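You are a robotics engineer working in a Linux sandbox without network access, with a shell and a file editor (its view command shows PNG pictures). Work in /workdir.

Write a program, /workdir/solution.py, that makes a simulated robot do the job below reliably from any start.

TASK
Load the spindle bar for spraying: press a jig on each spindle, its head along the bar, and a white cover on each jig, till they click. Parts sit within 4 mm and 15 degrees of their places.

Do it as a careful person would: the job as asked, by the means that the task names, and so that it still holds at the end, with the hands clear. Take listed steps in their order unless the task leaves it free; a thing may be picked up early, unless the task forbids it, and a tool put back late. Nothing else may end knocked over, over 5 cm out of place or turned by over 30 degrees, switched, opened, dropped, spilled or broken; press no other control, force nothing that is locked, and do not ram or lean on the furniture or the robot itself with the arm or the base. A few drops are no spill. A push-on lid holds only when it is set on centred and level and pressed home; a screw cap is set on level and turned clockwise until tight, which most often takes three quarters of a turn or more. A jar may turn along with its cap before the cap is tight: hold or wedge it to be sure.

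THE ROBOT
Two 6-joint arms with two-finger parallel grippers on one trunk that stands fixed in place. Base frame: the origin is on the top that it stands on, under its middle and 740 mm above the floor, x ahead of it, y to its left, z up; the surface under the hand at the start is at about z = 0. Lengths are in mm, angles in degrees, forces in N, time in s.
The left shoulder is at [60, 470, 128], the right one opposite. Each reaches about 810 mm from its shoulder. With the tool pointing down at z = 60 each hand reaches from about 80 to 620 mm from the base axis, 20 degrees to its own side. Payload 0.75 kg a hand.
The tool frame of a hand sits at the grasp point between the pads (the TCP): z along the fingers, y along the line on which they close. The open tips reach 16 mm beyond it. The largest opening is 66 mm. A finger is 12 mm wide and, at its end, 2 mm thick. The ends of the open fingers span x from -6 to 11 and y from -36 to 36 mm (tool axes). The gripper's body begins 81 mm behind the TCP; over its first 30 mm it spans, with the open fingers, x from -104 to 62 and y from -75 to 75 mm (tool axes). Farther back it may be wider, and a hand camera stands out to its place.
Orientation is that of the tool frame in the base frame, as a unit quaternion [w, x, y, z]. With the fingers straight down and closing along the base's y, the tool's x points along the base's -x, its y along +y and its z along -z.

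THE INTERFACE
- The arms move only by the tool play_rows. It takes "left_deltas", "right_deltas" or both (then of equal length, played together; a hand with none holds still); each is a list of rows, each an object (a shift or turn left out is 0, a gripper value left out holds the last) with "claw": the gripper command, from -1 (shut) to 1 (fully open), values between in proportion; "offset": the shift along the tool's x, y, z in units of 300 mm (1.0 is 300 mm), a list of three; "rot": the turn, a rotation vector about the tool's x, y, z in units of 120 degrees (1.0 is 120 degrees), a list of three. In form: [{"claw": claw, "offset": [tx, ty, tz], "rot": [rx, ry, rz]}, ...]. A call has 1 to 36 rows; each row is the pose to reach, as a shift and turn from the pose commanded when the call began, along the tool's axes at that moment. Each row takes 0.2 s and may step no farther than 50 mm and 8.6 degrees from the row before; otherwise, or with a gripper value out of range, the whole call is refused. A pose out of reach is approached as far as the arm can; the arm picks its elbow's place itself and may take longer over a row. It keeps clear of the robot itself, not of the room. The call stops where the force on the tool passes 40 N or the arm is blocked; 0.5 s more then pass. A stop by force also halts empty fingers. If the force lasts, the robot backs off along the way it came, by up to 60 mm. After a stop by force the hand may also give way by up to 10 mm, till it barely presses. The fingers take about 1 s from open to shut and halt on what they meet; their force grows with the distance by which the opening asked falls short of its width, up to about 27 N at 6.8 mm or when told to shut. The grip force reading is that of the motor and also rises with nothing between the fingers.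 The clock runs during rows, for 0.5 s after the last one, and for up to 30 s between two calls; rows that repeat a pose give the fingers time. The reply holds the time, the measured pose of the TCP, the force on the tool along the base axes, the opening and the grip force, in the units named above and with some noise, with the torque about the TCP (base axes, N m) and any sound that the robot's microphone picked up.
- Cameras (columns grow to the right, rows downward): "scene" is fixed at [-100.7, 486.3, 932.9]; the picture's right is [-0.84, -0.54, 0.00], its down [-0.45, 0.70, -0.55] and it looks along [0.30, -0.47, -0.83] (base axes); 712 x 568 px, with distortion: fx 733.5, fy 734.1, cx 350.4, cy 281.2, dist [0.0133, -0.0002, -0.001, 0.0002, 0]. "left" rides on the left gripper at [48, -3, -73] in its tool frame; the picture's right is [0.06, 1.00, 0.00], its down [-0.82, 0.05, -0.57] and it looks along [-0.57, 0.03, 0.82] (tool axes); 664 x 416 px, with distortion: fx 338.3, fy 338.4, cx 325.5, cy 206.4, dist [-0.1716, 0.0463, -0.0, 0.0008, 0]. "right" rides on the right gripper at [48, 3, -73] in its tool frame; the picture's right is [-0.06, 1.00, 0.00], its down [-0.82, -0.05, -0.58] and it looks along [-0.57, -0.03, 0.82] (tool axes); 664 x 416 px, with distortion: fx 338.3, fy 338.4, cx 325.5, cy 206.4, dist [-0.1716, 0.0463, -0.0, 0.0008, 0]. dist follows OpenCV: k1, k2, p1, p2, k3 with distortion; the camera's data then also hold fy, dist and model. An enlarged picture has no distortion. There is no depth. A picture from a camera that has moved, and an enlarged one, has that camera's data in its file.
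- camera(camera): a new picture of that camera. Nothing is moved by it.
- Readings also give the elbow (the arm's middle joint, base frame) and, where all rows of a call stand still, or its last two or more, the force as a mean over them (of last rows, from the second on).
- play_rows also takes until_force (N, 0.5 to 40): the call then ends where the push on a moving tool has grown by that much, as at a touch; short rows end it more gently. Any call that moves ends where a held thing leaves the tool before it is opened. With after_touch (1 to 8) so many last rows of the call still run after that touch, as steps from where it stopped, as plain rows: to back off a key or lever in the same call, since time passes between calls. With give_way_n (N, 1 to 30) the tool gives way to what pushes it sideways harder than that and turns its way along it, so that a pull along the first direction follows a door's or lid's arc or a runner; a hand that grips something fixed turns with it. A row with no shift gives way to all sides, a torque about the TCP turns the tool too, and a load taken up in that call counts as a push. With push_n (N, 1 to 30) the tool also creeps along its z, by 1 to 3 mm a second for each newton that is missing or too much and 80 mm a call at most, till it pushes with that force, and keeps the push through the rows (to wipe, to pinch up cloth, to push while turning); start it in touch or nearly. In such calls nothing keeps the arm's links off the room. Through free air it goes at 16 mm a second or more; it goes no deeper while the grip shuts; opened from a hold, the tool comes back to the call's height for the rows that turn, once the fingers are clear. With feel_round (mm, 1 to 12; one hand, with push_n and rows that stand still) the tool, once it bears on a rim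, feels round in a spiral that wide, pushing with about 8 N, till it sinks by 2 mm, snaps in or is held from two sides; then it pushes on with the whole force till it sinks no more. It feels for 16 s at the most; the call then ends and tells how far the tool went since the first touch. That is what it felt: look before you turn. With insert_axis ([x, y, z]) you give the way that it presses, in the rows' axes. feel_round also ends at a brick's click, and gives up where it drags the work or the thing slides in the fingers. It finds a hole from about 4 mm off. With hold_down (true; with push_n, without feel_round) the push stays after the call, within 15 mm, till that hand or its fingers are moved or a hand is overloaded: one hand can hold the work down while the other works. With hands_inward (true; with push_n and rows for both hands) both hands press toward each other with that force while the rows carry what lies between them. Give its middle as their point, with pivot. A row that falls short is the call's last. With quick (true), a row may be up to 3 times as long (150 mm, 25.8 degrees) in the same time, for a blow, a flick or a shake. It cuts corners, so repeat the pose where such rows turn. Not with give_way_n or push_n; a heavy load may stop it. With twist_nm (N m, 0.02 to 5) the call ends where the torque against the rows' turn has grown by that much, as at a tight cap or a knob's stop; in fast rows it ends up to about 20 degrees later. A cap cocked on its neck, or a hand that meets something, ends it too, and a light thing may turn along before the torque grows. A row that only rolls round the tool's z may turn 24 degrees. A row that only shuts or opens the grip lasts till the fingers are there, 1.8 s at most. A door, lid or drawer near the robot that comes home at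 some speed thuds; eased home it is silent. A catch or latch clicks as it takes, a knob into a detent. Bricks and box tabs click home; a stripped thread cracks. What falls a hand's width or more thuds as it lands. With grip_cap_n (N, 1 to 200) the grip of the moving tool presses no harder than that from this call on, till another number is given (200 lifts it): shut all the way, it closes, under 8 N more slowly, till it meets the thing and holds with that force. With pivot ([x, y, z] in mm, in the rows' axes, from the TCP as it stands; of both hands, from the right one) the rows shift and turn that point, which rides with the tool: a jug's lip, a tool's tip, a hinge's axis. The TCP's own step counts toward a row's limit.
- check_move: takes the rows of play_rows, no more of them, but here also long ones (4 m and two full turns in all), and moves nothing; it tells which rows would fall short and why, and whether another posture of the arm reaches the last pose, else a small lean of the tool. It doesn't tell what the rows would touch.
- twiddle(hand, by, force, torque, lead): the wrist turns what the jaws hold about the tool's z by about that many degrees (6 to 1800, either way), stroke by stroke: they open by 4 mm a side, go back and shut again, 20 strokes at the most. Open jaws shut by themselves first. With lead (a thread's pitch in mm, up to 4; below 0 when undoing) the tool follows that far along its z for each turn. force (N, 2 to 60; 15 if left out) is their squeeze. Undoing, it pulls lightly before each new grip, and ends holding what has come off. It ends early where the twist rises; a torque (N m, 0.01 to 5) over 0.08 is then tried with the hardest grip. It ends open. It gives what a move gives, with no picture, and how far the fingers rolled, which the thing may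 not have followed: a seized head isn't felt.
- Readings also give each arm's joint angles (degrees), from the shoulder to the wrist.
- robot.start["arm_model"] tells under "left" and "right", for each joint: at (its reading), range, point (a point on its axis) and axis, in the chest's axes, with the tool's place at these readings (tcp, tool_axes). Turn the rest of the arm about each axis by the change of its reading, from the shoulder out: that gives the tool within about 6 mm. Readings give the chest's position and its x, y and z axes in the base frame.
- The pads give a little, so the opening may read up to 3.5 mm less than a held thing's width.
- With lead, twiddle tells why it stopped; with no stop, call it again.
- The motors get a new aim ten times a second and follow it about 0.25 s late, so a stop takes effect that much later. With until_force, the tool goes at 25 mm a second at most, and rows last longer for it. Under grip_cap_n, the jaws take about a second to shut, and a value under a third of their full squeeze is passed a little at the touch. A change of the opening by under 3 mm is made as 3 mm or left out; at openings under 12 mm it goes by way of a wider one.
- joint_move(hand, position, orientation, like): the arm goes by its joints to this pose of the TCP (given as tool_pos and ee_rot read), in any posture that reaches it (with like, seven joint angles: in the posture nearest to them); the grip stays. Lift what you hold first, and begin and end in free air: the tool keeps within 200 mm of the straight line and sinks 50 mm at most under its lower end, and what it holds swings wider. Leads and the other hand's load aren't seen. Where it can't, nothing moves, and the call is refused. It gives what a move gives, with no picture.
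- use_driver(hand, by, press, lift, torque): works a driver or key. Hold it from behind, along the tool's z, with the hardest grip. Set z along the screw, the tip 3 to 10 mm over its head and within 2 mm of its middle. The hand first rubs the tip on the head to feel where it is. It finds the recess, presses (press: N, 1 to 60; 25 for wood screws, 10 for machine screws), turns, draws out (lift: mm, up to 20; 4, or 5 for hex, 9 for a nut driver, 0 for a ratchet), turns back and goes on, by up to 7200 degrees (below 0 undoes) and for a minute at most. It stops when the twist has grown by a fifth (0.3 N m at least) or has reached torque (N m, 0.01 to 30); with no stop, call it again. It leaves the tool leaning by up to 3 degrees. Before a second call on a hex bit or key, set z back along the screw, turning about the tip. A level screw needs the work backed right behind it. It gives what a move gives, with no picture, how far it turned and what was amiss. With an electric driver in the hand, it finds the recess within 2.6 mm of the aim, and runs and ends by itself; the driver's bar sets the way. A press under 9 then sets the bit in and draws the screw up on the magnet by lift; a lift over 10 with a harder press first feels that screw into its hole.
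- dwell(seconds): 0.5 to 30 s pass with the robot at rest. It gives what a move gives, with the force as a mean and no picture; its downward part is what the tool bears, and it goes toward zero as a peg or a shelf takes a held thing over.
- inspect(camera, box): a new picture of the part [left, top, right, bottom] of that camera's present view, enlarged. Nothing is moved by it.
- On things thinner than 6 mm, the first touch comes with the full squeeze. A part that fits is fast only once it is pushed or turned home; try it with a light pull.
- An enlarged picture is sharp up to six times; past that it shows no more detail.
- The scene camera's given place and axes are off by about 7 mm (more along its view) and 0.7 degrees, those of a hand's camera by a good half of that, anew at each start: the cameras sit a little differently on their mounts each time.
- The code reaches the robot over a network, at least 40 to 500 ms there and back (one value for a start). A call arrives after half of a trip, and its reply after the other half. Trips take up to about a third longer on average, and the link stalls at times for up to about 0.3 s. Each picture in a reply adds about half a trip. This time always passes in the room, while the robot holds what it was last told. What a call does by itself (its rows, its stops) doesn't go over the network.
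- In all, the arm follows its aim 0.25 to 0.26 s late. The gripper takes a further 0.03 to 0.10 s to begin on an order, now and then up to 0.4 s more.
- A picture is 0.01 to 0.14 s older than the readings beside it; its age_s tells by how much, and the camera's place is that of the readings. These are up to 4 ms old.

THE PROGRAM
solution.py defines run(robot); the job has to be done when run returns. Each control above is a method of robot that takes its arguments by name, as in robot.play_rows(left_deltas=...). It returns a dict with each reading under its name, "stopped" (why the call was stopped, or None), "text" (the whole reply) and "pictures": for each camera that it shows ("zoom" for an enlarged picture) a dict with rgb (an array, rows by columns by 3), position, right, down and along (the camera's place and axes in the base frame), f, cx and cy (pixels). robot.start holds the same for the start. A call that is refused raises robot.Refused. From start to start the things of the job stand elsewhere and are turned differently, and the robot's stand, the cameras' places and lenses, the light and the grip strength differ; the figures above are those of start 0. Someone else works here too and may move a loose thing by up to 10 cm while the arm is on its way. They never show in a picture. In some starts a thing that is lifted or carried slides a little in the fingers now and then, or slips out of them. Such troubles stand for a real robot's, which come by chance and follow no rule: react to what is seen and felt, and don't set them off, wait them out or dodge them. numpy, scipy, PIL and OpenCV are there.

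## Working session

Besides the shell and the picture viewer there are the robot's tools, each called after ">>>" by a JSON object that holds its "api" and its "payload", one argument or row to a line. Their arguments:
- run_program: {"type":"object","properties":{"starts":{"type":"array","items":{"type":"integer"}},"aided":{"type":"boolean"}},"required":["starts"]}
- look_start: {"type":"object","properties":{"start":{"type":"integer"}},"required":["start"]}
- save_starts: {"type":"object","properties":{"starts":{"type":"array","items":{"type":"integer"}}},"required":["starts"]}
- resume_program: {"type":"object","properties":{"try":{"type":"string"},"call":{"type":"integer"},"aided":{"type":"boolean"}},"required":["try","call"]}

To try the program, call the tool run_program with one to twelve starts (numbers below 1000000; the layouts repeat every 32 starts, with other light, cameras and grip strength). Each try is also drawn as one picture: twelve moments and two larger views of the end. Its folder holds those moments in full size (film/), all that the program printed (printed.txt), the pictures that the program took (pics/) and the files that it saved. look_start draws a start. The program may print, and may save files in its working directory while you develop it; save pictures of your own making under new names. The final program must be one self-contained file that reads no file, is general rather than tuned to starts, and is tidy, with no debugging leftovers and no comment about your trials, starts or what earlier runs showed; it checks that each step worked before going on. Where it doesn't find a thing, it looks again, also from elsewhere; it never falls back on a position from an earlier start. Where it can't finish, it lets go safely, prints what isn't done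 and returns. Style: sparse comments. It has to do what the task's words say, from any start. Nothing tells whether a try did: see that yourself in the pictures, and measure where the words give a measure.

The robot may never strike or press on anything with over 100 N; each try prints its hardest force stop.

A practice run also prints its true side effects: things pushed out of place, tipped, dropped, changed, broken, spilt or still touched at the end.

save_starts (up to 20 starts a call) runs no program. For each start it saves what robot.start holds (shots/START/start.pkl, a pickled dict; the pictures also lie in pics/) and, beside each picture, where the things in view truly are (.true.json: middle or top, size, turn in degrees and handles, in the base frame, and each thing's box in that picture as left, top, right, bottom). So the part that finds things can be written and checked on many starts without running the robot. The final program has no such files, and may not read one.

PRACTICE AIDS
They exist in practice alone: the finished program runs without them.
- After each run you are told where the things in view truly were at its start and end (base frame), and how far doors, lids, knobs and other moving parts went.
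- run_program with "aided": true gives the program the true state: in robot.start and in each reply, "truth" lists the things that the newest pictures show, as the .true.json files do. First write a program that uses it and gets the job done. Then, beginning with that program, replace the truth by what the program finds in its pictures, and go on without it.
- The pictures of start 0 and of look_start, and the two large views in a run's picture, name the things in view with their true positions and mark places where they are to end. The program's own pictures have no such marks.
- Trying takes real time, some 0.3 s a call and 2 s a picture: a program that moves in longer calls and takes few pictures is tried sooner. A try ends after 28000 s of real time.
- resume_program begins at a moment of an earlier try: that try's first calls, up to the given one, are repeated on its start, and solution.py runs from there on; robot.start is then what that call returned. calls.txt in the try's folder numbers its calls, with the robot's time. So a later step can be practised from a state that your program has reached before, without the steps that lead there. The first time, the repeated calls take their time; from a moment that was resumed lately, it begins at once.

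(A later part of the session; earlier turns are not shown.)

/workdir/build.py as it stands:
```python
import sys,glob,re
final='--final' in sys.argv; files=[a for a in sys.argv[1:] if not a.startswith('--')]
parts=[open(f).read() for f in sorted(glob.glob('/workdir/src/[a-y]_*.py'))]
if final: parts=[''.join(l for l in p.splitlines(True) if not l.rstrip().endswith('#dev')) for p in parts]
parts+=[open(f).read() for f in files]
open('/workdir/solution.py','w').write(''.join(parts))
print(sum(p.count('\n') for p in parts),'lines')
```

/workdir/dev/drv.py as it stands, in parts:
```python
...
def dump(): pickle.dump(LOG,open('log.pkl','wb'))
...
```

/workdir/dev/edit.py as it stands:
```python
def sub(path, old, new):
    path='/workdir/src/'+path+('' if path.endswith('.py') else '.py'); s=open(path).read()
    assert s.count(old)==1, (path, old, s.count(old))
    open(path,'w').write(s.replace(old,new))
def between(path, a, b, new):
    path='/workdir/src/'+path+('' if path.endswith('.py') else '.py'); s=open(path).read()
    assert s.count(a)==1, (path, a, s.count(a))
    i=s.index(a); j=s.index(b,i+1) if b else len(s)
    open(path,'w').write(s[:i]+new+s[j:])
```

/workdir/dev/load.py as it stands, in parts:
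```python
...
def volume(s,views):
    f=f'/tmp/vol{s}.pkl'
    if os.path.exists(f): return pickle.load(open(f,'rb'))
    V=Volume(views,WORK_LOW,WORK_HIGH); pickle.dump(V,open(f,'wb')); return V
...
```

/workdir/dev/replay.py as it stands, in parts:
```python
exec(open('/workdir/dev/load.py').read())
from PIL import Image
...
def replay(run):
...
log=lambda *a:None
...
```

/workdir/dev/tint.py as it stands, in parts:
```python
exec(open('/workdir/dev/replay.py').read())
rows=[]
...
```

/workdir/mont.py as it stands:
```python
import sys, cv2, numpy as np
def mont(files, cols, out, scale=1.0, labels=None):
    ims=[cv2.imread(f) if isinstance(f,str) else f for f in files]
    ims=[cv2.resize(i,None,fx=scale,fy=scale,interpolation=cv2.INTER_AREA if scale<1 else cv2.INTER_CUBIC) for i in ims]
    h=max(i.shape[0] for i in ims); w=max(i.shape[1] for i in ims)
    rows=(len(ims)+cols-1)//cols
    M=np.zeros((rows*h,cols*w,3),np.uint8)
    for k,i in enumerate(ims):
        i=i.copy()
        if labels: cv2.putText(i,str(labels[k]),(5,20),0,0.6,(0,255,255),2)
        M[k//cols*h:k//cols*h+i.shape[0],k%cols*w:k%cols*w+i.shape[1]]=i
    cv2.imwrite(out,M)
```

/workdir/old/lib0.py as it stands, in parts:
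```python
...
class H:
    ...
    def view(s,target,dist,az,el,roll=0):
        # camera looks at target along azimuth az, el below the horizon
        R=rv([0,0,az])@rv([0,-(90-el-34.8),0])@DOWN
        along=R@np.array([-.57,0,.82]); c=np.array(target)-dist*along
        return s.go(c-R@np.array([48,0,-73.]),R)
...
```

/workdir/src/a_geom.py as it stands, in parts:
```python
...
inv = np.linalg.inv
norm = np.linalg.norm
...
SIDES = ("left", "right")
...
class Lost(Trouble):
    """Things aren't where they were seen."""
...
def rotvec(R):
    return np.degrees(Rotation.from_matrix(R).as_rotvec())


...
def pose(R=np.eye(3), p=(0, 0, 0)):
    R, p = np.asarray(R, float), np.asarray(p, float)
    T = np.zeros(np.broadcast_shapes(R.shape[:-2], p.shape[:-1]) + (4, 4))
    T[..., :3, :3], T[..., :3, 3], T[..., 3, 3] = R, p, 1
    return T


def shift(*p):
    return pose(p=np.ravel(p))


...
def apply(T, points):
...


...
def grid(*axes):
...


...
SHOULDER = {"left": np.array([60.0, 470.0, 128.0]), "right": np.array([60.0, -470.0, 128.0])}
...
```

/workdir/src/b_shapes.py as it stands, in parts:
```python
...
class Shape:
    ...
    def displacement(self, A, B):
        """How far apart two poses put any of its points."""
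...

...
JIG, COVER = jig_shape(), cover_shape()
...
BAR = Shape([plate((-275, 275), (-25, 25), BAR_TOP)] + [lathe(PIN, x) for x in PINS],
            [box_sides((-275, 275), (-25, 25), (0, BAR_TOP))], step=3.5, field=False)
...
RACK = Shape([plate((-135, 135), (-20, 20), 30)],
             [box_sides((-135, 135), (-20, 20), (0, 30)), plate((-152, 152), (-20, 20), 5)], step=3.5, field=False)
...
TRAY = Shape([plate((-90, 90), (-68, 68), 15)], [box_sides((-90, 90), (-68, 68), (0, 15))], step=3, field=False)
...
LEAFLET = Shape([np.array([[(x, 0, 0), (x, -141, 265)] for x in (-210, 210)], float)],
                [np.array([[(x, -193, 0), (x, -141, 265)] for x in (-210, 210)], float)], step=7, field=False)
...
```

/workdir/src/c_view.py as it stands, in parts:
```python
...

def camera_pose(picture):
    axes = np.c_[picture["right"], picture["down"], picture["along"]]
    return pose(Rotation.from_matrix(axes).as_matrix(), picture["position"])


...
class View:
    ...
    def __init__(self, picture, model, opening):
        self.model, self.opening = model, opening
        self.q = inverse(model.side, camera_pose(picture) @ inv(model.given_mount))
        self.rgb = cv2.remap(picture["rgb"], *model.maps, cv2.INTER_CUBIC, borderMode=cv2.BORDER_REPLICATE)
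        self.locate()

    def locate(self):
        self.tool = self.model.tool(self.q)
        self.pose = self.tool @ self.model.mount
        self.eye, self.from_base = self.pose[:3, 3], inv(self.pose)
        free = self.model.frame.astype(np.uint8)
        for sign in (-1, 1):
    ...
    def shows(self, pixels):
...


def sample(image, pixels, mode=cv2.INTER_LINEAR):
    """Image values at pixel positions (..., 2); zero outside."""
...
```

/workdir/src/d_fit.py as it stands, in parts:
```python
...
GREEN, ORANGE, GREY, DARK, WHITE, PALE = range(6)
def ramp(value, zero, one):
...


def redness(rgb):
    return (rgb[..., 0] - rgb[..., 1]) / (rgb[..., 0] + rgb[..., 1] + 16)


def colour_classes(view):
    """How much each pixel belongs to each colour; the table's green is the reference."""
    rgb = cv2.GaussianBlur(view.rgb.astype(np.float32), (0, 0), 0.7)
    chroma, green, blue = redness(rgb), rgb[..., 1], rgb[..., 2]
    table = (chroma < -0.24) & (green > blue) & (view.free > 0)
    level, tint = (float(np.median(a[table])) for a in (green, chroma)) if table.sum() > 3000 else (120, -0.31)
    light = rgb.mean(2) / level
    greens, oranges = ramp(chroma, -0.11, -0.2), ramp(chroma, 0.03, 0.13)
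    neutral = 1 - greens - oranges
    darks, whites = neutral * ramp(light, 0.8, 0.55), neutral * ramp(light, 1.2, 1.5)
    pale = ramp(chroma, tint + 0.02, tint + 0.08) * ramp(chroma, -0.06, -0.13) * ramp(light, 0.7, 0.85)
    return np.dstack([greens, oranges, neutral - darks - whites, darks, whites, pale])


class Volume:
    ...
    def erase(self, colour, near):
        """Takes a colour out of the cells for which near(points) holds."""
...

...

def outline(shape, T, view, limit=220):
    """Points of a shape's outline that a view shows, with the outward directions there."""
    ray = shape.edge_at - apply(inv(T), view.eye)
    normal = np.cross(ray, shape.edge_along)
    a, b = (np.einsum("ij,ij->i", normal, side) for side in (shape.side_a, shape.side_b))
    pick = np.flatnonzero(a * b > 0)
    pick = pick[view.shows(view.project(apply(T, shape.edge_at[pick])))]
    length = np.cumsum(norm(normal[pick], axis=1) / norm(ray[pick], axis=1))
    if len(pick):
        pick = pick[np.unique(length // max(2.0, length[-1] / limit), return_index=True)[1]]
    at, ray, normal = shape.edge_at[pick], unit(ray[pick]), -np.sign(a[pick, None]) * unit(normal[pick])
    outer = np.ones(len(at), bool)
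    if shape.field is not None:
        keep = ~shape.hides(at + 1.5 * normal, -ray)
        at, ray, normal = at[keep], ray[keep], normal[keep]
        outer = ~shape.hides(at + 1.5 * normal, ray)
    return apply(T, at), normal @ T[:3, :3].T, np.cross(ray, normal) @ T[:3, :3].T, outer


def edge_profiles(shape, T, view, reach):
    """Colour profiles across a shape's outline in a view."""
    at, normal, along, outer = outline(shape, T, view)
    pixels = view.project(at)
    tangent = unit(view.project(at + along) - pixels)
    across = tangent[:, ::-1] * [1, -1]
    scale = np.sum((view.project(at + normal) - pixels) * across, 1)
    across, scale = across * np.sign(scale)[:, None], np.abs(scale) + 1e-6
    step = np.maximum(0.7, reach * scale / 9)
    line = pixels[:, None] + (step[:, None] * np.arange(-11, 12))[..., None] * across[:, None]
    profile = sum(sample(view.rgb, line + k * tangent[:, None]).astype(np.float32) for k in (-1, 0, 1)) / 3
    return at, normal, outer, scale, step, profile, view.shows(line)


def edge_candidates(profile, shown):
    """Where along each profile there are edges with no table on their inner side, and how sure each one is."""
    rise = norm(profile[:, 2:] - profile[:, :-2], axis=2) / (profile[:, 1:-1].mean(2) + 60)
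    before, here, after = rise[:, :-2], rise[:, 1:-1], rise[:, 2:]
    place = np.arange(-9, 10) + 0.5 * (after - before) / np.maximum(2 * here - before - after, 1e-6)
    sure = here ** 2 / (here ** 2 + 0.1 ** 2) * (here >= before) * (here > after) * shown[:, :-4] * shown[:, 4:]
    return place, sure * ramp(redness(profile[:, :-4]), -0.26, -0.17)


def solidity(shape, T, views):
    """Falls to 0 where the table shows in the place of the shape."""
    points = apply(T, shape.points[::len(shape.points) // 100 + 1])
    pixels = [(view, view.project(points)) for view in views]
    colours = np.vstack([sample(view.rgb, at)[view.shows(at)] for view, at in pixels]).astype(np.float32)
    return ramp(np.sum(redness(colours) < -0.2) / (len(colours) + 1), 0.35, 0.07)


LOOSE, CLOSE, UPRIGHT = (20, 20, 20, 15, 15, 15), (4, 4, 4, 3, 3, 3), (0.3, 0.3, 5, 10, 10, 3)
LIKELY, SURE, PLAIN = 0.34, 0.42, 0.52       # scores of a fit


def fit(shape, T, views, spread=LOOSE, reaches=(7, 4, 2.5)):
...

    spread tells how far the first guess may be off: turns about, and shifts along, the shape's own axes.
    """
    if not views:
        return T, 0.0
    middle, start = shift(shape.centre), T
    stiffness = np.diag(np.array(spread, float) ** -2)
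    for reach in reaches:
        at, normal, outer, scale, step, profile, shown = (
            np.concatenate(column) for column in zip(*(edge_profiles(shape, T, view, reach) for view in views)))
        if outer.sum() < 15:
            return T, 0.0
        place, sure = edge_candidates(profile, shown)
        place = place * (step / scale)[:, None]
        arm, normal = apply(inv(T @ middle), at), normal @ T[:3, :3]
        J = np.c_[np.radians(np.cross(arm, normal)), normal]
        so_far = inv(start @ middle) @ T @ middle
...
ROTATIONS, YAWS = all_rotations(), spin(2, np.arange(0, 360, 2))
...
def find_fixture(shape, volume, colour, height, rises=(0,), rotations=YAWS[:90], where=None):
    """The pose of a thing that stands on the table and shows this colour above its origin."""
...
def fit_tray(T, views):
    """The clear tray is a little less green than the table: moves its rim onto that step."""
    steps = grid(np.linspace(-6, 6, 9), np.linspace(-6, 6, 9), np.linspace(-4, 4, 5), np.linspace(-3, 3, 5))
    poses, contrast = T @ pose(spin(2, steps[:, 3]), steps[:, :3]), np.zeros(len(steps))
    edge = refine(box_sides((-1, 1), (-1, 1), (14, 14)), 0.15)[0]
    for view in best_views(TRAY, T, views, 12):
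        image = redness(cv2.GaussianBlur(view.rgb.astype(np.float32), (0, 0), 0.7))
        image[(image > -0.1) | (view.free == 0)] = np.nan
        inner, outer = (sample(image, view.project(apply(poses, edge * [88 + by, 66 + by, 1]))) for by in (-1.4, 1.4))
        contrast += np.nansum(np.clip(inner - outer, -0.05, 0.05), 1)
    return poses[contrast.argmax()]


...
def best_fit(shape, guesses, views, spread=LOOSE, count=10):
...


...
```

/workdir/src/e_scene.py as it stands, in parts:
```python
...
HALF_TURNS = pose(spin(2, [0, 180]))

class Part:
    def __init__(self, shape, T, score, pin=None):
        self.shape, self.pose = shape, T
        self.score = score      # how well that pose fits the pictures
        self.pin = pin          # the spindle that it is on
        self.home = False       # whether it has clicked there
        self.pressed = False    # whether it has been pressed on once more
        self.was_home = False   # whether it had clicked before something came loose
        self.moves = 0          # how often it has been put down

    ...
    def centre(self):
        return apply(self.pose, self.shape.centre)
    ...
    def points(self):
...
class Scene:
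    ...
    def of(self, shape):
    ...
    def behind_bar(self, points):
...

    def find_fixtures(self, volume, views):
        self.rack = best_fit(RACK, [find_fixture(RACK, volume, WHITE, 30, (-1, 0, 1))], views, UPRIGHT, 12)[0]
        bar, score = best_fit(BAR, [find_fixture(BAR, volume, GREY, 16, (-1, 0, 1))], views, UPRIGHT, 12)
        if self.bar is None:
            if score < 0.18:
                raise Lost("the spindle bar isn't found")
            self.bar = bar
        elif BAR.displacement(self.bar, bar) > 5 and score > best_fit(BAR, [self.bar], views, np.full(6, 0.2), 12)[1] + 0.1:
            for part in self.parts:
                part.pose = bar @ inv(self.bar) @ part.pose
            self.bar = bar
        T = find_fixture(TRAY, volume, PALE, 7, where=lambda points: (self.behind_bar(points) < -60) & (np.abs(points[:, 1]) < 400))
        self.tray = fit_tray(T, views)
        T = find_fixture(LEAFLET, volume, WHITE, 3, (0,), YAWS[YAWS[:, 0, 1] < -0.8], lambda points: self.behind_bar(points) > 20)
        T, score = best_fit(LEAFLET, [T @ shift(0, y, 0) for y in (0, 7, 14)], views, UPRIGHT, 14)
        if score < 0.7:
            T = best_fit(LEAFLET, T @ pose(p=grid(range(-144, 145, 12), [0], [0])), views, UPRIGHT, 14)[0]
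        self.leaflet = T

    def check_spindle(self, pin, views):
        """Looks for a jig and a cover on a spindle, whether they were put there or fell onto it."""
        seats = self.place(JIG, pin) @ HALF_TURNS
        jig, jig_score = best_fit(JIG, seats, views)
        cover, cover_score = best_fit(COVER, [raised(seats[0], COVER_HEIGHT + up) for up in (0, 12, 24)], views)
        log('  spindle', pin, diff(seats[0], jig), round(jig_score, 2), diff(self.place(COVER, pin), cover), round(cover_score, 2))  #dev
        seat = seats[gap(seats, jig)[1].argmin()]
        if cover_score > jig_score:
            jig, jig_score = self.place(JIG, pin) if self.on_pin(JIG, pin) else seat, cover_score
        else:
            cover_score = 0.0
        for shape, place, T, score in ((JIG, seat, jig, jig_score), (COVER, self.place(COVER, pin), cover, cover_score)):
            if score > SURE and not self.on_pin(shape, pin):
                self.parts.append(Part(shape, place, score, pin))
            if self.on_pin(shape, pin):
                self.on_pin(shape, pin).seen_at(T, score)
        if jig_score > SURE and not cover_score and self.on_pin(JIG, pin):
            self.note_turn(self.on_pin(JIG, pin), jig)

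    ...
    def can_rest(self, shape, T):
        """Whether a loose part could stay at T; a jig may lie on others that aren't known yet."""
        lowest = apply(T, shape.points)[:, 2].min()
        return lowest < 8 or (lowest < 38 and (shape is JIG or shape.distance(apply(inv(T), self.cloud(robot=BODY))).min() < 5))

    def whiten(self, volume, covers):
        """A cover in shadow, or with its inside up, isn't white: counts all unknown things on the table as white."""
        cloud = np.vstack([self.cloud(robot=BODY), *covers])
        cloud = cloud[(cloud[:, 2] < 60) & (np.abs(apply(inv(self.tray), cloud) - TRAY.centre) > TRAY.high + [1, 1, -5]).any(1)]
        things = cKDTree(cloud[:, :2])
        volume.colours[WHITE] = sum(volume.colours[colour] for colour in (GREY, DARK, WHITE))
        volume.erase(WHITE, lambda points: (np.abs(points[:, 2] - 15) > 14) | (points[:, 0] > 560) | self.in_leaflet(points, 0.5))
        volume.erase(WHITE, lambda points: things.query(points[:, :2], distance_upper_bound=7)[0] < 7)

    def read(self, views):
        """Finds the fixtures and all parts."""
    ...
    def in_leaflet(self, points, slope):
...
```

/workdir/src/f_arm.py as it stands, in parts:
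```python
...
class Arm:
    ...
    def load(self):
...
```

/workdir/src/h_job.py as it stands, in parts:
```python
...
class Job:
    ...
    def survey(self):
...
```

```bash
cd /workdir && rm -rf old/src_042 && cp -r src old/src_042 && python - <<'EOF'
import sys; sys.path.insert(0,'/workdir/dev')
from edit import sub,between
# the table's own colour in each view
sub('c_view','''        self.locate()

    def locate(self):''','''        self.locate()
        rgb = cv2.GaussianBlur(self.rgb.astype(np.float32), (0, 0), 0.7)
        table = rgb[(redness(rgb) < -0.24) & (rgb[..., 1] > rgb[..., 2]) & (self.free > 0)]
        # How bright and how green the table looks.
        self.level, self.tint = (float(np.median(a)) for a in (table[:, 1], redness(table))) if len(table) > 3000 else (120, -0.31)

    def locate(self):''')
sub('c_view','''def camera_pose(picture):''','''def redness(rgb):
    return (rgb[..., 0] - rgb[..., 1]) / (rgb[..., 0] + rgb[..., 1] + 16)


def camera_pose(picture):''')
sub('d_fit','''def redness(rgb):
    return (rgb[..., 0] - rgb[..., 1]) / (rgb[..., 0] + rgb[..., 1] + 16)


''','')
between('d_fit','    chroma, green, blue = redness(rgb)','    greens, oranges','''    chroma, light = redness(rgb), rgb.mean(2) / view.level
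''')
sub('d_fit','ramp(chroma, tint + 0.02, tint + 0.08)','ramp(chroma - view.tint, 0.02, 0.08)')
sub('d_fit','''def outline(shape, T, view, limit=220):''','''def off_green(view, rgb):
    """By how much colours are less green than the table. A white wall that stands on it is still 0.15 off."""
    return redness(rgb) - min(view.tint, -0.31)


def outline(shape, T, view, limit=220):''')
sub('d_fit','''    return at, normal, outer, scale, step, profile, view.shows(line)''','''    return at, normal, outer, scale, step, profile, off_green(view, profile), view.shows(line)''')
sub('d_fit','def edge_candidates(profile, shown):','def edge_candidates(profile, off, shown):')
sub('d_fit','ramp(redness(profile[:, :-4]), -0.26, -0.17)','ramp(off[:, :-4], 0.05, 0.14)')
sub('d_fit','step, profile, shown = (','step, profile, off, shown = (')
sub('d_fit','edge_candidates(profile, shown)\n        place','edge_candidates(profile, off, shown)\n        place')
between('d_fit','    colours = np.vstack([sample(view.rgb, at)','\n\nLOOSE, CLOSE','''    off = np.concatenate([off_green(view, sample(view.rgb, at)[view.shows(at)].astype(np.float32)) for view, at in pixels])
    return ramp(np.sum(off < 0.1) / (len(off) + 1), 0.35, 0.07)
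''')
sub('d_fit','''    return poses[contrast.argmax()]''','''    return poses[contrast.argmax()], contrast.max()''')
between('e_scene','    def find_fixtures(self','    def check_spindle(','''    def find_fixtures(self, volume, views):
        """Each fixture is searched for anew, but it keeps its known place unless another fits clearly better."""
        def locate(shape, known, guesses):
            found = best_fit(shape, guesses, views, UPRIGHT, 12)
            kept = found if known is None else best_fit(shape, [known], views, UPRIGHT, 12)
            return kept if kept[1] > found[1] - 0.1 else found

        self.rack = locate(RACK, self.rack, [find_fixture(RACK, volume, WHITE, 30, (-1, 0, 1))])[0]
        bar, score = best_fit(BAR, [find_fixture(BAR, volume, GREY, 16, (-1, 0, 1))], views, UPRIGHT, 12)
        if self.bar is None:
            if score < 0.18:
                raise Lost("the spindle bar isn't found")
            self.bar = bar
        elif BAR.displacement(self.bar, bar) > 5 and score > best_fit(BAR, [self.bar], views, np.full(6, 0.2), 12)[1] + 0.1:
            for part in self.parts:
                part.pose = bar @ inv(self.bar) @ part.pose
            self.bar = bar
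        T = find_fixture(TRAY, volume, PALE, 7, where=lambda points: (self.behind_bar(points) < -60) & (np.abs(points[:, 1]) < 400))
        self.tray = max((fit_tray(guess, views) for guess in (T, self.tray) if guess is not None), key=lambda found: found[1])[0]
        T = find_fixture(LEAFLET, volume, WHITE, 3, (0,), YAWS[YAWS[:, 0, 1] < -0.8], lambda points: self.behind_bar(points) > 20)
        T, score = locate(LEAFLET, self.leaflet, [T @ shift(0, y, 0) for y in (0, 7, 14)])
        if score < 0.7:
            T, score = locate(LEAFLET, self.leaflet, T @ pose(p=grid(range(-144, 145, 12), [0], [0])))
        log('  leaflet', T[:2, 3], rotvec(T[:3, :3])[2].round(1), round(score, 2), 'tray', self.tray[:2, 3], 'rack', self.rack[:2, 3])  #dev
        self.leaflet = T

''')
sub('e_scene','''        lowest = apply(T, shape.points)[:, 2].min()
        return lowest < 8 or''','''        lowest = apply(T, shape.points)[:, 2].min()
        if in_robot(apply(T, shape.centre), 0):
            return False
        return lowest < 8 or''')
sub('e_scene','''A cover in shadow, or with its inside up, isn't white''','''A cover in shadow, on end or with its inside up isn't white''')
sub('e_scene','''(np.abs(points[:, 2] - 15) > 14) | (points[:, 0] > 560) | self.in_leaflet(points, 0.5))''','''(np.abs(points[:, 2] - 35) > 34) | (points[:, 0] > 560) | self.in_leaflet(points, 0.5))''')
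sub('e_scene','''distance_upper_bound=7)[0] < 7)''','''distance_upper_bound=7)[0] < 7)
        volume.erase(WHITE, lambda points: in_robot(points, 7))''')
sub('e_scene','''class Part:
''','''def in_robot(points, margin):
    """Whether points lie over the feet of the stand or of the arms."""
    feet = [([0, 0], 50)] + [(SHOULDER[side][:2], 105) for side in SIDES]
    return np.any([norm(points[..., :2] - middle, axis=-1) < radius + margin for middle, radius in feet], axis=0)


class Part:
''')
EOF
cat > dev/resurvey.py <<'EOF'
import sys
SRC=sys.argv[1]
src=open('/workdir/dev/replay.py').read().replace("exec(open('/workdir/dev/load.py').read())","exec(open('/workdir/dev/load.py').read().replace('/workdir/src/','/workdir/'+SRC+'/'))")
exec(src)
for a in sys.argv[2:]:
    run,_,ks=a.partition(':'); run=run.replace('/','_start')
    sc,S,mk=replay(run); fix=(sc.bar,sc.rack,sc.tray,sc.leaflet)
    for k in (map(int,ks.split(',')) if ks else range(len(S))):
        if k>=len(S): continue
        sc.parts=[]; sc.bar,sc.rack,sc.tray,sc.leaflet=fix if k else [None]*4
        t=time.process_time(); sc.read(mk(S[k])); t=time.process_time()-t
        d=[min(sh.displacement(A@h,B) for h in HALF_TURNS) for sh,A,B in zip((BAR,RACK,TRAY,LEAFLET),fix,(sc.bar,sc.rack,sc.tray,sc.leaflet))]
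        up=[f"c{p.centre.round().astype(int).tolist()}{p.score:.2f}" for p in sc.loose if p.score<0.5 or (p.shape is COVER and p.centre[2]>30)]
        print(run,k,len(sc.of(JIG)),len(sc.of(COVER)),'min %.2f %.2f'%(min([p.score for p in sc.of(JIG)]),min([p.score for p in sc.of(COVER)])),'fix',np.round(d).astype(int),*up,f'{t:.0f}s',flush=True)
        pickle.dump([(p.shape is JIG,p.pose,p.score,p.pin) for p in sc.parts],open(f"/tmp/rs_{SRC.replace('/','_')}_{run}_{k}.pkl",'wb'))
EOF
(python dev/resurvey.py src 042/129 > /tmp/a.txt 2>&1 &  python dev/resurvey.py src 042/135 034/113 > /tmp/b.txt 2>&1; wait); cat /tmp/a.txt /tmp/b.txt
```

```text
042_start129 0 6 6 min 0.49 0.60 fix [0 0 1 0] c[291, 408, 9]0.49 35s
042_start129 1 6 6 min 0.61 0.61 fix [0 1 0 3] c[119, 2, 36]0.65 27s
042_start129 2 6 6 min 0.58 0.58 fix [0 1 0 3] c[119, 2, 36]0.66 19s
042_start129 3 6 6 min 0.57 0.57 fix [0 1 1 3] c[119, 2, 36]0.59 19s
042_start129 4 6 6 min 0.57 0.55 fix [0 1 1 3] c[119, 2, 36]0.55 22s
042_start135 0 6 6 min 0.64 0.80 fix [0 0 1 0] 25s
042_start135 1 6 6 min 0.64 0.79 fix [0 0 1 1] 23s
042_start135 2 6 6 min 0.68 0.68 fix [0 0 0 1] c[122, -11, 36]0.71 21s
042_start135 3 6 6 min 0.64 0.64 fix [0 1 2 1] c[122, -12, 36]0.74 20s
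034_start113 0 6 6 min 0.67 0.86 fix [ 0  0  1 13] 22s
034_start113 1 6 6 min 0.68 0.84 fix [ 0  0  1 14] 22s
034_start113 2 6 6 min 0.68 0.64 fix [ 0  0  1 13] c[120, -160, 36]0.64 29s
034_start113 3 6 6 min 0.62 0.62 fix [ 0  1  2 14] 11s
```

```bash
cd /workdir && rm -f /tmp/rep_0*.pkl; (python dev/resurvey.py src 041/139 041/149 041/150 041/151 041/130 041/156 024/5 025/20 026/15 > /tmp/a.txt 2>&1 &  python dev/resurvey.py src 042/138 042/145 042/153 042/159 032/102 032/105 033/119 036/133 036/141 036/142 036/143 036/146 036/148 > /tmp/b.txt 2>&1; wait); cat /tmp/a.txt /tmp/b.txt
```

```text
Still running in the background as job /tmp/bash_jobs.1000/252adf6ceea2 (pid 13794).
```

```bash
cd /workdir && for s in 145 153; do echo == $s; grep -B5 -A0 'TROUBLE Lost' runs/042_start$s/log.txt | cut -c1-190; done; grep -B22 'seat False' runs/041_start149/log.txt | tail -12 | cut -c1-150; grep -A12 'seat False' runs/041_start149/log.txt | cut -c1-150
```

```text
== 145
   F 4 [ 5.1 -0.5  3.1] -2.3
   pushed [-0.7  1.5 -0.7  0.9 -0.1 -0.1] F [ 1.8 -0.7 -2.8]
 seat True [-0.8  0.4  0.2  0.2  1.2 -0.1] 0.84
[93]MOVE right cover [ 107.6 -215.2   12.1] (array([120.,  40.]), array([-1.,  0.,  0.])) 9.4 tip[4 7 1] a[ 0.5  0.9 -0. ] x[ 0.9 -0.5  0. ] 40.8 1163.3
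 examine 2 [ 0.  0. -0.  0.  0.  0.] [0. 0. 0. 0. 0. 0.] 0.0
[94][95]TROUBLE Lost a cover isn't where it was
--
MOVE right cover [  34.6 -227.5   17.5] (array([200.,   0.]), array([ 0., -1.,  0.])) 42.5 tip[-12   5   1] a[ 0.  1. -0.] x[-1.  0. -0.] 41.0 1489.7
 examine 1 [ 0.4  7.3  1.6 19.7 -9.1  5.7] [-0.2  0.4 -0.3  1.2 -1.4 -3.5] 0.76
[107]MOVE right cover [  35.1 -225.9    9.8] (array([200.,  80.]), array([1., 0., 0.])) 17.4 tip[-1  2  1] a[-0.5  0.9 -0. ] x[-0.9 -0.5  0. ] 41.0 1490.9
 examine 2 [-0.2 -1.8  0.8  7.7  1.4  3.2] [ 0.1  0.9 -0.   1.1  0.3  0.3] 0.74
[108][109] grasp [-0.1 -0.1 -0.5  0.2  0.1  0.1] [-0.3  0.5  1.5] opening 24.0 29.0 [-0.3 -0.1  0.6  0.1 -0.1 -0. ] [-0.4  1.5  0.8]
TROUBLE Lost the fingers didn't close on a cover as planned
== 153
 examine 2 [-0.7 -0.9 -1.2  2.9 -0.   0.4] [0.2 0.7 0.1 0.4 0.1 0.9] 0.61
[28][29] nudged [-3.2  5.8  0.8 -0.5 -0.2 -0.7] [-3.4 -0.4  3.7] 30.4
MOVE right cover [ 386.1 -169.6   12.1] (array([ 120., -200.]), array([1., 0., 0.])) 28.3 tip[-13  -2   1] a[-0.5 -0.9 -0. ] x[-0.9  0.5  0. ] 36.0 396.6
 examine 2 [ 2.5 -0.   2.3  0.3 -0.1 -0.1] [ 0.3  1.5 -0.3  3.3  0.5  0.8] 0.75
[30][31] grasp [ 0.3  0.6  0.6 -0.1  0.   0.1] [ 0.4  0.  -2.8] opening 0.3 29.0 [ 4.4 -4.3  0.8  0.1  0.4 -0.9] [-1.   2.5 -1.3]
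TROUBLE Lost the fingers didn't close on a cover as planned
   pushed [ 0.   0.6 -1.2  0.2  0.2 -0.2] F [ 0.1 -0.2 -0.6]
 seat False [-0.6  0.3 -1.6 -0.5  0.3  0.8] 0.91
[105]PRESS right cover 0 tip[ 0  0 16] a[ 0. -0. -1.] x[-0. -1.  0.]
   F 4 [1.  1.5 5. ] -3.7
   F 8 [0.6 0.5 9.2] -3.8
   F 12 [ 1.5  1.2 15.7] -3.9
   F 16 [-1.9 -1.3 14.8] -4.1
   F 20 [ 2.3  2.  21.9] -4.1
   F 24 [ 1.7  1.7 24.3] -4.1
   F 28 [ 1.6  1.2 28.6] -4.2
   F 32 [ 2.2  2.8 32.7] -4.1
 seat False [-2.8  0.1 -3.4 -0.1 -0.   0.7] 0.92
 seat False [-0.6  0.3 -1.6 -0.5  0.3  0.8] 0.91
[105]PRESS right cover 0 tip[ 0  0 16] a[ 0. -0. -1.] x[-0. -1.  0.]
   F 4 [1.  1.5 5. ] -3.7
   F 8 [0.6 0.5 9.2] -3.8
   F 12 [ 1.5  1.2 15.7] -3.9
   F 16 [-1.9 -1.3 14.8] -4.1
   F 20 [ 2.3  2.  21.9] -4.1
   F 24 [ 1.7  1.7 24.3] -4.1
   F 28 [ 1.6  1.2 28.6] -4.2
   F 32 [ 2.2  2.8 32.7] -4.1
 seat False [-2.8  0.1 -3.4 -0.1 -0.   0.7] 0.92
[106]MOVE right cover [ 378.1 -226.7  123.8] 0 0.5 tip[ 0  0 -7] a[ 0.  0. -1.] x[1. 0. 0.] 36.2 1387.5
 examine 2 [-2.9  0.5 -3.4 -0.1  0.1  0.9] [-0.1 -0.4  1.3 -2.  -1.3 -0.2] 0.87
[107][108] grasp [ 0.4 -0.1 -0.4  0.  -0.   0.3] [-0.6  0.3  1.8] opening 23.5 24.2 [ 0.8 -0.7  0.6  0.1  0.1  0.1] [-0.3 -0.1  4.1]
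  leave [0. 0. 1.] 4.0
 in hand [ 0.9  0.8 -0.9 -0.2 -0.4 -0.1] 0.81 0.81 23.5
[109] in hand [ 0.1 -0.2  0.2 -1.4 -0.3  0. ] 0.83 0.83 23.5
[110] in hand [-0.2  0.1 -0.3  1.   0.7  0.1] 0.8 0.8 23.5
[111]   above [-0.5  0.2 32.8 -0.1  0.2  0.1] F [ 0.8  1.5 -1.2]
   in [ 0.2  0.7 17.2  0.2  0.2  0.3] F [ 0.2 -1.1  2.4]
   down [ 0.2  1.   1.4  0.2 -0.   0.1] F [2.9 0.5 3. ]
   F 4 [2.8 0.  3.4] -1.4
   !! right ['heard: snap'] None 1424.8
```

```bash
cd /workdir; cat /tmp/a.txt /tmp/b.txt | sed 's/_start/\//'
```

```text
041/139 0 6 6 min 0.65 0.71 fix [0 0 2 0] 23s
041/139 1 6 6 min 0.63 0.63 fix [0 0 3 1] 13s
041/139 2 6 6 min 0.62 0.62 fix [0 1 3 1] 13s
041/149 0 6 6 min 0.64 0.65 fix [0 0 1 0] 30s
041/149 1 6 6 min 0.63 0.68 fix [0 1 3 2] 24s
041/149 2 6 6 min 0.66 0.66 fix [0 1 2 2] 15s
041/150 0 6 6 min 0.62 0.78 fix [0 0 2 0] 28s
041/150 1 6 6 min 0.60 0.72 fix [0 1 2 1] 27s
041/150 2 6 6 min 0.60 0.60 fix [0 0 2 0] 13s
041/151 0 6 6 min 0.61 0.69 fix [0 0 1 0] 26s
041/151 1 6 6 min 0.57 0.57 fix [0 0 2 1] 14s
041/130 0 6 6 min 0.56 0.58 fix [0 0 3 0] 26s
041/130 1 6 6 min 0.59 0.57 fix [0 0 2 2] 27s
041/130 2 6 6 min 0.54 0.56 fix [0 1 4 1] 23s
041/130 3 6 6 min 0.52 0.58 fix [0 0 4 1] 22s
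041/130 4 6 6 min 0.56 0.61 fix [0 0 3 1] 16s
041/130 5 6 6 min 0.58 0.58 fix [0 0 4 1] 14s
041/156 0 6 6 min 0.62 0.64 fix [0 0 1 0] 25s
041/156 1 6 6 min 0.59 0.65 fix [0 1 2 1] 23s
041/156 2 6 6 min 0.62 0.62 fix [0 1 0 2] 14s
024/5 0 6 6 min 0.60 0.81 fix [0 0 2 0] 26s
024/5 1 6 6 min 0.57 0.67 fix [0 0 1 2] c[319, 118, 36]0.67 32s
024/5 2 6 6 min 0.57 0.68 fix [0 1 1 1] c[320, 118, 36]0.68 30s
024/5 3 6 6 min 0.58 0.62 fix [0 1 1 2] c[116, -1, 35]0.62 28s
024/5 4 6 6 min 0.58 0.64 fix [0 1 0 2] 23s
024/5 5 6 6 min 0.58 0.65 fix [0 0 2 2] 25s
024/5 6 6 6 min 0.62 0.62 fix [0 1 0 1] 22s
024/5 7 6 6 min 0.61 0.61 fix [0 0 1 1] 22s
024/5 8 6 6 min 0.65 0.65 fix [0 1 0 2] 22s
025/20 0 6 6 min 0.64 0.63 fix [0 0 1 0] 28s
025/20 1 6 6 min 0.64 0.68 fix [  0   1 202   1] c[190, 147, 35]0.68 36s
025/20 2 6 6 min 0.65 0.74 fix [  0   1 392   1] 32s
025/20 3 6 6 min 0.57 0.61 fix [  0   1 252   0] 14s
025/20 4 6 6 min 0.64 0.64 fix [  0   1 252   1] 13s
025/20 5 6 6 min 0.68 0.68 fix [  0   1 243   1] 14s
026/15 0 6 6 min 0.64 0.86 fix [0 0 1 0] 27s
026/15 1 6 6 min 0.64 0.69 fix [0 0 1 1] c[158, -43, 36]0.71 c[129, 41, 36]0.69 31s
026/15 2 6 6 min 0.63 0.63 fix [0 0 2 2] 13s
042/138 0 6 6 min 0.51 0.75 fix [0 0 1 0] 31s
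042/138 1 6 6 min 0.64 0.64 fix [0 0 1 1] 15s
042/145 0 6 6 min 0.66 0.81 fix [0 0 1 1] 28s
042/145 1 6 6 min 0.67 0.76 fix [0 0 2 1] 28s
042/145 2 6 6 min 0.61 0.64 fix [0 0 2 0] c[119, -162, 36]0.64 36s
042/145 3 6 6 min 0.59 0.59 fix [0 1 2 0] 18s
042/145 4 6 6 min 0.58 0.58 fix [0 0 2 1] 23s
042/145 5 6 6 min 0.62 0.62 fix [0 0 2 1] 13s
042/153 0 6 6 min 0.47 0.65 fix [0 0 1 0] c[450, 422, 8]0.47 36s
042/153 1 6 6 min 0.45 0.63 fix [0 1 2 2] c[450, 422, 8]0.45 40s
042/153 2 6 6 min 0.64 0.64 fix [0 0 3 1] 14s
042/159 0 6 6 min 0.54 0.61 fix [0 0 2 0] 28s
042/159 1 6 6 min 0.60 0.61 fix [0 0 3 1] 22s
042/159 2 6 6 min 0.62 0.62 fix [0 0 0 1] 14s
032/102 0 6 6 min 0.56 0.67 fix [0 0 3 0] 26s
032/102 1 6 6 min 0.54 0.66 fix [0 1 2 1] 27s
032/102 2 6 6 min 0.61 0.67 fix [0 0 0 1] c[165, -54, 36]0.68 27s
032/102 3 6 6 min 0.55 0.55 fix [0 1 0 1] 15s
032/105 0 6 6 min 0.65 0.63 fix [0 0 1 1] 24s
032/105 1 6 6 min 0.61 0.63 fix [0 0 2 1] 22s
032/105 2 6 6 min 0.62 0.66 fix [0 0 2 0] c[360, -241, 36]0.72 24s
032/105 3 6 6 min 0.57 0.57 fix [0 0 2 1] 21s
032/105 4 6 6 min 0.61 0.61 fix [0 0 2 0] 13s
033/119 0 6 6 min 0.66 0.57 fix [0 0 1 0] 25s
033/119 1 6 6 min 0.60 0.67 fix [0 0 0 1] 23s
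033/119 2 6 6 min 0.64 0.70 fix [0 0 1 1] c[361, -279, 35]0.74 25s
033/119 3 6 6 min 0.62 0.62 fix [0 0 1 1] 14s
033/119 4 6 6 min 0.64 0.64 fix [0 0 1 1] 13s
036/133 0 6 6 min 0.58 0.80 fix [0 0 1 0] 29s
036/133 1 6 6 min 0.54 0.69 fix [0 0 1 1] c[360, -318, 36]0.73 c[279, -40, 36]0.69 32s
036/133 2 6 6 min 0.58 0.58 fix [0 1 1 1] 14s
036/141 0 6 6 min 0.62 0.59 fix [0 0 2 1] 27s
036/141 1 6 6 min 0.62 0.62 fix [0 0 2 1] 14s
036/142 0 6 6 min 0.58 0.76 fix [0 0 1 0] 26s
036/142 1 6 6 min 0.65 0.65 fix [0 1 1 1] 13s
```

```bash
cd /workdir && python - <<'EOF'
import sys; sys.path.insert(0,'/workdir/dev')
from edit import sub,between
sub('h_job','''        if self.in_doubt:
            self.survey()''','''        # A part that is put down again and again hints at an obstacle that isn't there.
        if self.in_doubt or any(part.moves > 3 for part in self.scene.loose):
            self.survey()''')
EOF
python build.py exp/base.py && python -c "import solution"; sleep 100; tail -7 /tmp/b.txt
```

```text
2041 lines
036_start142 0 6 6 min 0.58 0.76 fix [0 0 1 0] 26s
036_start142 1 6 6 min 0.65 0.65 fix [0 1 1 1] 13s
036_start143 0 6 6 min 0.65 0.86 fix [0 0 1 0] 25s
036_start143 1 6 6 min 0.66 0.66 fix [0 0 1 2] 12s
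036_start146 0 6 6 min 0.64 0.86 fix [0 0 1 0] 26s
036_start146 1 6 6 min 0.60 0.66 fix [0 0 1 1] 18s
036_start146 2 6 6 min 0.62 0.62 fix [0 0 1 1] 14s
```

>>> {"api": "run_program", "payload": {
  "starts": [129,135,128,131,134,136]
}}

```text
start 129: the program ran to its end; ended at 1498 s after 853 calls; force stops 0; side effects: none; picture: runs/043_start129/film.png
truly, at the start (base frame, mm): clean jig middle [435.0, 311.0, 19.0], turned 141.0 degrees; clean jig middle [298.0, 408.0, 9.0], turned 118.0 degrees; clean jig middle [259.0, 417.0, 8.0], turned 31.0 degrees; clean jig middle [365.0, 166.0, 15.0], turned -55.0 degrees; clean jig middle [370.0, 333.0, 8.0], turned 128.0 degrees; clean jig middle [157.0, 2.0, 8.0], turned -167.0 degrees; bare cover middle [385.0, 53.0, 12.0], turned 83.0 degrees; bare cover middle [327.0, -160.0, 20.0], turned -90.0 degrees; bare cover middle [302.0, -289.0, 12.0], turned 92.0 degrees; bare cover middle [231.0, -298.0, 12.0], turned 123.0 degrees; bare cover middle [213.0, 188.0, 12.0], turned -63.0 degrees; bare cover middle [243.0, -160.0, 20.0], turned -90.0 degrees; supply blister tray middle [285.0, -120.0, 8.0], turned -90.0 degrees; leaflet middle [599.0, -10.0, 133.0], turned -92.0 degrees
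truly, at the end (base frame, mm): clean jig middle [435.0, 275.0, 86.0], turned 88.0 degrees; clean jig middle [435.0, 5.0, 86.0], turned 90.0 degrees; clean jig middle [435.0, 95.0, 86.0], turned 89.0 degrees; clean jig middle [435.0, 185.0, 86.0], turned -91.0 degrees; clean jig middle [435.0, -85.0, 86.0], turned 91.0 degrees; clean jig middle [435.0, -175.0, 86.0], turned 90.0 degrees; bare cover middle [435.0, 95.0, 124.0], turned -90.0 degrees; bare cover middle [435.0, -85.0, 124.0], turned 90.0 degrees; bare cover middle [435.0, 5.0, 124.0], turned -90.0 degrees; bare cover middle [435.0, 185.0, 124.0], turned 90.0 degrees; bare cover middle [435.0, 275.0, 124.0], turned 90.0 degrees; bare cover middle [435.0, -175.0, 124.0], turned 90.0 degrees
Trouble: a cover isn't where it was
Trouble: a cover isn't where it was
All six jigs and covers are home.

start 135: the program ran to its end; ended at 1273 s after 793 calls; force stops 0; side effects: none; picture: runs/043_start135/film.png
truly, at the start (base frame, mm): clean jig middle [252.0, 311.0, 8.0], turned -179.0 degrees; clean jig middle [192.0, 26.0, 8.0], turned -161.0 degrees; clean jig middle [126.0, -130.0, 9.0], turned -136.0 degrees; clean jig middle [389.0, 317.0, 8.0], turned 110.0 degrees; clean jig middle [281.0, 375.0, 8.0], turned 68.0 degrees; clean jig middle [134.0, 197.0, 8.0], turned 38.0 degrees; bare cover middle [224.0, 206.0, 12.0], turned 107.0 degrees; bare cover middle [268.0, -376.0, 12.0], turned 86.0 degrees; bare cover middle [373.0, 14.0, 12.0], turned -67.0 degrees; bare cover middle [421.0, -324.0, 12.0], turned 62.0 degrees; bare cover middle [299.0, -8.0, 15.0], turned 127.0 degrees; bare cover middle [148.0, -167.0, 12.0], turned -4.0 degrees; supply blister tray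 middle [285.0, -170.0, 8.0], turned -90.0 degrees; leaflet middle [563.0, -56.0, 133.0], turned -90.0 degrees
truly, at the end (base frame, mm): clean jig middle [435.0, -45.0, 86.0], turned 89.0 degrees; clean jig middle [435.0, -135.0, 86.0], turned 90.0 degrees; clean jig middle [435.0, 45.0, 86.0], turned 88.0 degrees; clean jig middle [435.0, 135.0, 86.0], turned 89.0 degrees; clean jig middle [435.0, -225.0, 86.0], turned 89.0 degrees; clean jig middle [435.0, 225.0, 86.0], turned 88.0 degrees; bare cover middle [435.0, -225.0, 124.0], turned -91.0 degrees; bare cover middle [435.0, -45.0, 124.0], turned -91.0 degrees; bare cover middle [435.0, 225.0, 124.0], turned -91.0 degrees; bare cover middle [435.0, -135.0, 124.0], turned 90.0 degrees; bare cover middle [435.0, 45.0, 124.0], turned 89.0 degrees; bare cover middle [435.0, 135.0, 124.0], turned 89.0 degrees; scrap tray middle [400.0, 750.0, 15.0], turned -90.0 degrees; supply blister tray middle [285.0, -170.0, 8.0], turned -90.0 degrees
All six jigs and covers are home.

start 128: the program ran to its end; ended at 1200 s after 742 calls; force stops 0; side effects: none; picture: runs/043_start128/film.png
truly, at the start (base frame, mm): clean jig middle [356.0, 349.0, 8.0], turned -166.0 degrees; clean jig middle [158.0, 91.0, 8.0], turned 85.0 degrees; clean jig middle [346.0, -5.0, 8.0], turned -139.0 degrees; clean jig middle [191.0, 247.0, 8.0], turned -73.0 degrees; clean jig middle [265.0, 39.0, 12.0], turned -38.0 degrees; clean jig middle [346.0, 251.0, 8.0], turned 162.0 degrees; bare cover middle [109.0, -10.0, 12.0], turned -165.0 degrees; bare cover middle [375.0, 125.0, 12.0], turned 85.0 degrees; bare cover middle [185.0, -16.0, 12.0], turned -99.0 degrees; bare cover middle [396.0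, -305.0, 12.0], turned 118.0 degrees; bare cover middle [182.0, -264.0, 12.0], turned 116.0 degrees; bare cover middle [243.0, -161.0, 20.0], turned -90.0 degrees; supply blister tray middle [285.0, -120.0, 8.0], turned -90.0 degrees; leaflet middle [587.0, 70.0, 133.0], turned -87.0 degrees
truly, at the end (base frame, mm): clean jig middle [435.0, -85.0, 86.0], turned 88.0 degrees; clean jig middle [435.0, -175.0, 86.0], turned 91.0 degrees; clean jig middle [435.0, 95.0, 86.0], turned 87.0 degrees; clean jig middle [435.0, 5.0, 86.0], turned 87.0 degrees; clean jig middle [435.0, 185.0, 86.0], turned 88.0 degrees; clean jig middle [435.0, 275.0, 86.0], turned 88.0 degrees; bare cover middle [435.0, 5.0, 124.0], turned 88.0 degrees; bare cover middle [435.0, -85.0, 124.0], turned 89.0 degrees; bare cover middle [435.0, 275.0, 124.0], turned -91.0 degrees; bare cover middle [435.0, 185.0, 124.0], turned -90.0 degrees; bare cover middle [435.0, 95.0, 124.0], turned 87.0 degrees; bare cover middle [435.0, -175.0, 124.0], turned 90.0 degrees
All six jigs and covers are home.

start 131: the program ran to its end; ended at 1740 s after 997 calls; force stops 0; side effects: none; picture: runs/043_start131/film.png
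truly, at the start (base frame, mm): clean jig middle [257.0, 323.0, 8.0], turned 76.0 degrees; clean jig middle [302.0, 439.0, 8.0], turned 35.0 degrees; clean jig middle [139.0, 328.0, 8.0], turned 26.0 degrees; clean jig middle [124.0, 159.0, 8.0], turned 4.0 degrees; clean jig middle [335.0, 173.0, 8.0], turned -16.0 degrees; clean jig middle [187.0, 73.0, 8.0], turned -147.0 degrees; bare cover middle [272.0, -297.0, 12.0], turned 100.0 degrees; bare cover middle [97.0, -31.0, 12.0], turned 104.0 degrees; bare cover middle [192.0, -279.0, 12.0], turned -171.0 degrees; bare cover middle [340.0, -326.0, 12.0], turned 64.0 degrees; bare cover middle [46.0, -137.0, 12.0], turned -61.0 degrees; bare cover middle [202.0, -44.0, 12.0], turned 95.0 degrees; supply blister tray middle [235.0, -170.0, 8.0], turned -90.0 degrees; leaflet middle [566.0, -70.0, 133.0], turned -90.0 degrees
truly, at the end (base frame, mm): clean jig middle [385.0, -225.0, 86.0], turned 90.0 degrees; clean jig middle [385.0, 45.0, 86.0], turned 91.0 degrees; clean jig middle [385.0, 225.0, 86.0], turned 91.0 degrees; clean jig middle [385.0, -135.0, 86.0], turned 94.0 degrees; clean jig middle [385.0, 135.0, 86.0], turned 91.0 degrees; clean jig middle [385.0, -45.0, 86.0], turned 91.0 degrees; bare cover middle [385.0, -225.0, 124.0], turned -90.0 degrees; bare cover middle [385.0, 45.0, 124.0], turned -90.0 degrees; bare cover middle [385.0, -45.0, 124.0], turned 90.0 degrees; bare cover middle [385.0, -135.0, 124.0], turned 95.0 degrees; bare cover middle [385.0, 225.0, 124.0], turned 90.0 degrees; bare cover middle [385.0, 135.0, 124.0], turned 90.0 degrees; scrap tray middle [350.0, 750.0, 15.0], turned -90.0 degrees
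Trouble: stopped in row 6 (right hand): the held thing left the tool; the commanded pose is now the measured one
Trouble: the fingers didn't close on a cover as planned
Trouble: a cover isn't where it was
All six jigs and covers are home.

start 134: the program ran to its end; ended at 1270 s after 743 calls; force stops 0; side effects: none; picture: runs/043_start134/film.png
truly, at the start (base frame, mm): clean jig middle [383.0, 266.0, 8.0], turned -165.0 degrees; clean jig middle [285.0, 460.0, 8.0], turned 43.0 degrees; clean jig middle [160.0, 176.0, 8.0], turned 115.0 degrees; clean jig middle [367.0, 153.0, 8.0], turned -24.0 degrees; clean jig middle [169.0, 310.0, 8.0], turned 93.0 degrees; clean jig middle [247.0, 89.0, 8.0], turned 15.0 degrees; bare cover middle [191.0, -40.0, 12.0], turned -60.0 degrees; bare cover middle [124.0, 55.0, 12.0], turned 59.0 degrees; bare cover middle [276.0, -6.0, 12.0], turned -179.0 degrees; bare cover middle [370.0, 14.0, 12.0], turned -160.0 degrees; bare cover middle [87.0, -110.0, 12.0], turned 171.0 degrees; bare cover middle [281.0, -208.0, 20.0], turned -97.0 degrees; supply blister tray middle [328.0, -174.0, 8.0], turned -97.0 degrees; leaflet middle [577.0, 90.0, 133.0], turned -89.0 degrees
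truly, at the end (base frame, mm): clean jig middle [435.0, 275.0, 86.0], turned 91.0 degrees; clean jig middle [435.0, 5.0, 86.0], turned 87.0 degrees; clean jig middle [435.0, 185.0, 86.0], turned 90.0 degrees; clean jig middle [435.0, 95.0, 86.0], turned 90.0 degrees; clean jig middle [435.0, -85.0, 86.0], turned 91.0 degrees; clean jig middle [435.0, -175.0, 86.0], turned 89.0 degrees; bare cover middle [435.0, 275.0, 124.0], turned 90.0 degrees; bare cover middle [435.0, 185.0, 124.0], turned 90.0 degrees; bare cover middle [435.0, 95.0, 124.0], turned 90.0 degrees; bare cover middle [435.0, 5.0, 124.0], turned 88.0 degrees; bare cover middle [435.0, -85.0, 124.0], turned 91.0 degrees; bare cover middle [435.0, -175.0, 124.0], turned 90.0 degrees; supply blister tray middle [328.0, -174.0, 8.0], turned -97.0 degrees
All six jigs and covers are home.

start 136: the program ran to its end; ended at 1275 s after 830 calls; force stops 0; side effects: none; picture: runs/043_start136/film.png
truly, at the start (base frame, mm): clean jig middle [168.0, 199.0, 8.0], turned 8.0 degrees; clean jig middle [357.0, 211.0, 9.0], turned -2.0 degrees; clean jig middle [381.0, 44.0, 8.0], turned -12.0 degrees; clean jig middle [402.0, 285.0, 50.0], turned -149.0 degrees; clean jig middle [382.0, 148.0, 18.0], turned 127.0 degrees; bare cover middle [114.0, 94.0, 12.0], turned -171.0 degrees; bare cover middle [477.0, -298.0, 12.0], turned -145.0 degrees; bare cover middle [243.0, 0.0, 12.0], turned -7.0 degrees; bare cover middle [107.0, -12.0, 12.0], turned -160.0 degrees; bare cover middle [131.0, -212.0, 12.0], turned -74.0 degrees; bare cover middle [215.0, 66.0, 12.0], turned 11.0 degrees; supply blister tray middle [285.0, -120.0, 8.0], turned -90.0 degrees; leaflet middle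 [582.0, 85.0, 133.0], turned -97.0 degrees
truly, at the end (base frame, mm): clean jig middle [435.0, -85.0, 86.0], turned 91.0 degrees; clean jig middle [435.0, 95.0, 86.0], turned 90.0 degrees; clean jig middle [435.0, 185.0, 86.0], turned 90.0 degrees; clean jig middle [435.0, -175.0, 86.0], turned 90.0 degrees; clean jig middle [435.0, 5.0, 86.0], turned -91.0 degrees; clean jig middle [435.0, 275.0, 86.0], turned 90.0 degrees; bare cover middle [435.0, -175.0, 124.0], turned 90.0 degrees; bare cover middle [435.0, 5.0, 124.0], turned 90.0 degrees; bare cover middle [435.0, 185.0, 124.0], turned 90.0 degrees; bare cover middle [435.0, -85.0, 124.0], turned 90.0 degrees; bare cover middle [435.0, 95.0, 124.0], turned 90.0 degrees; bare cover middle [435.0, 275.0, 124.0], turned 90.0 degrees
Trouble: stopped in row 6 (left hand): the held thing left the tool; the commanded pose is now the measured one
All six jigs and covers are home.
```

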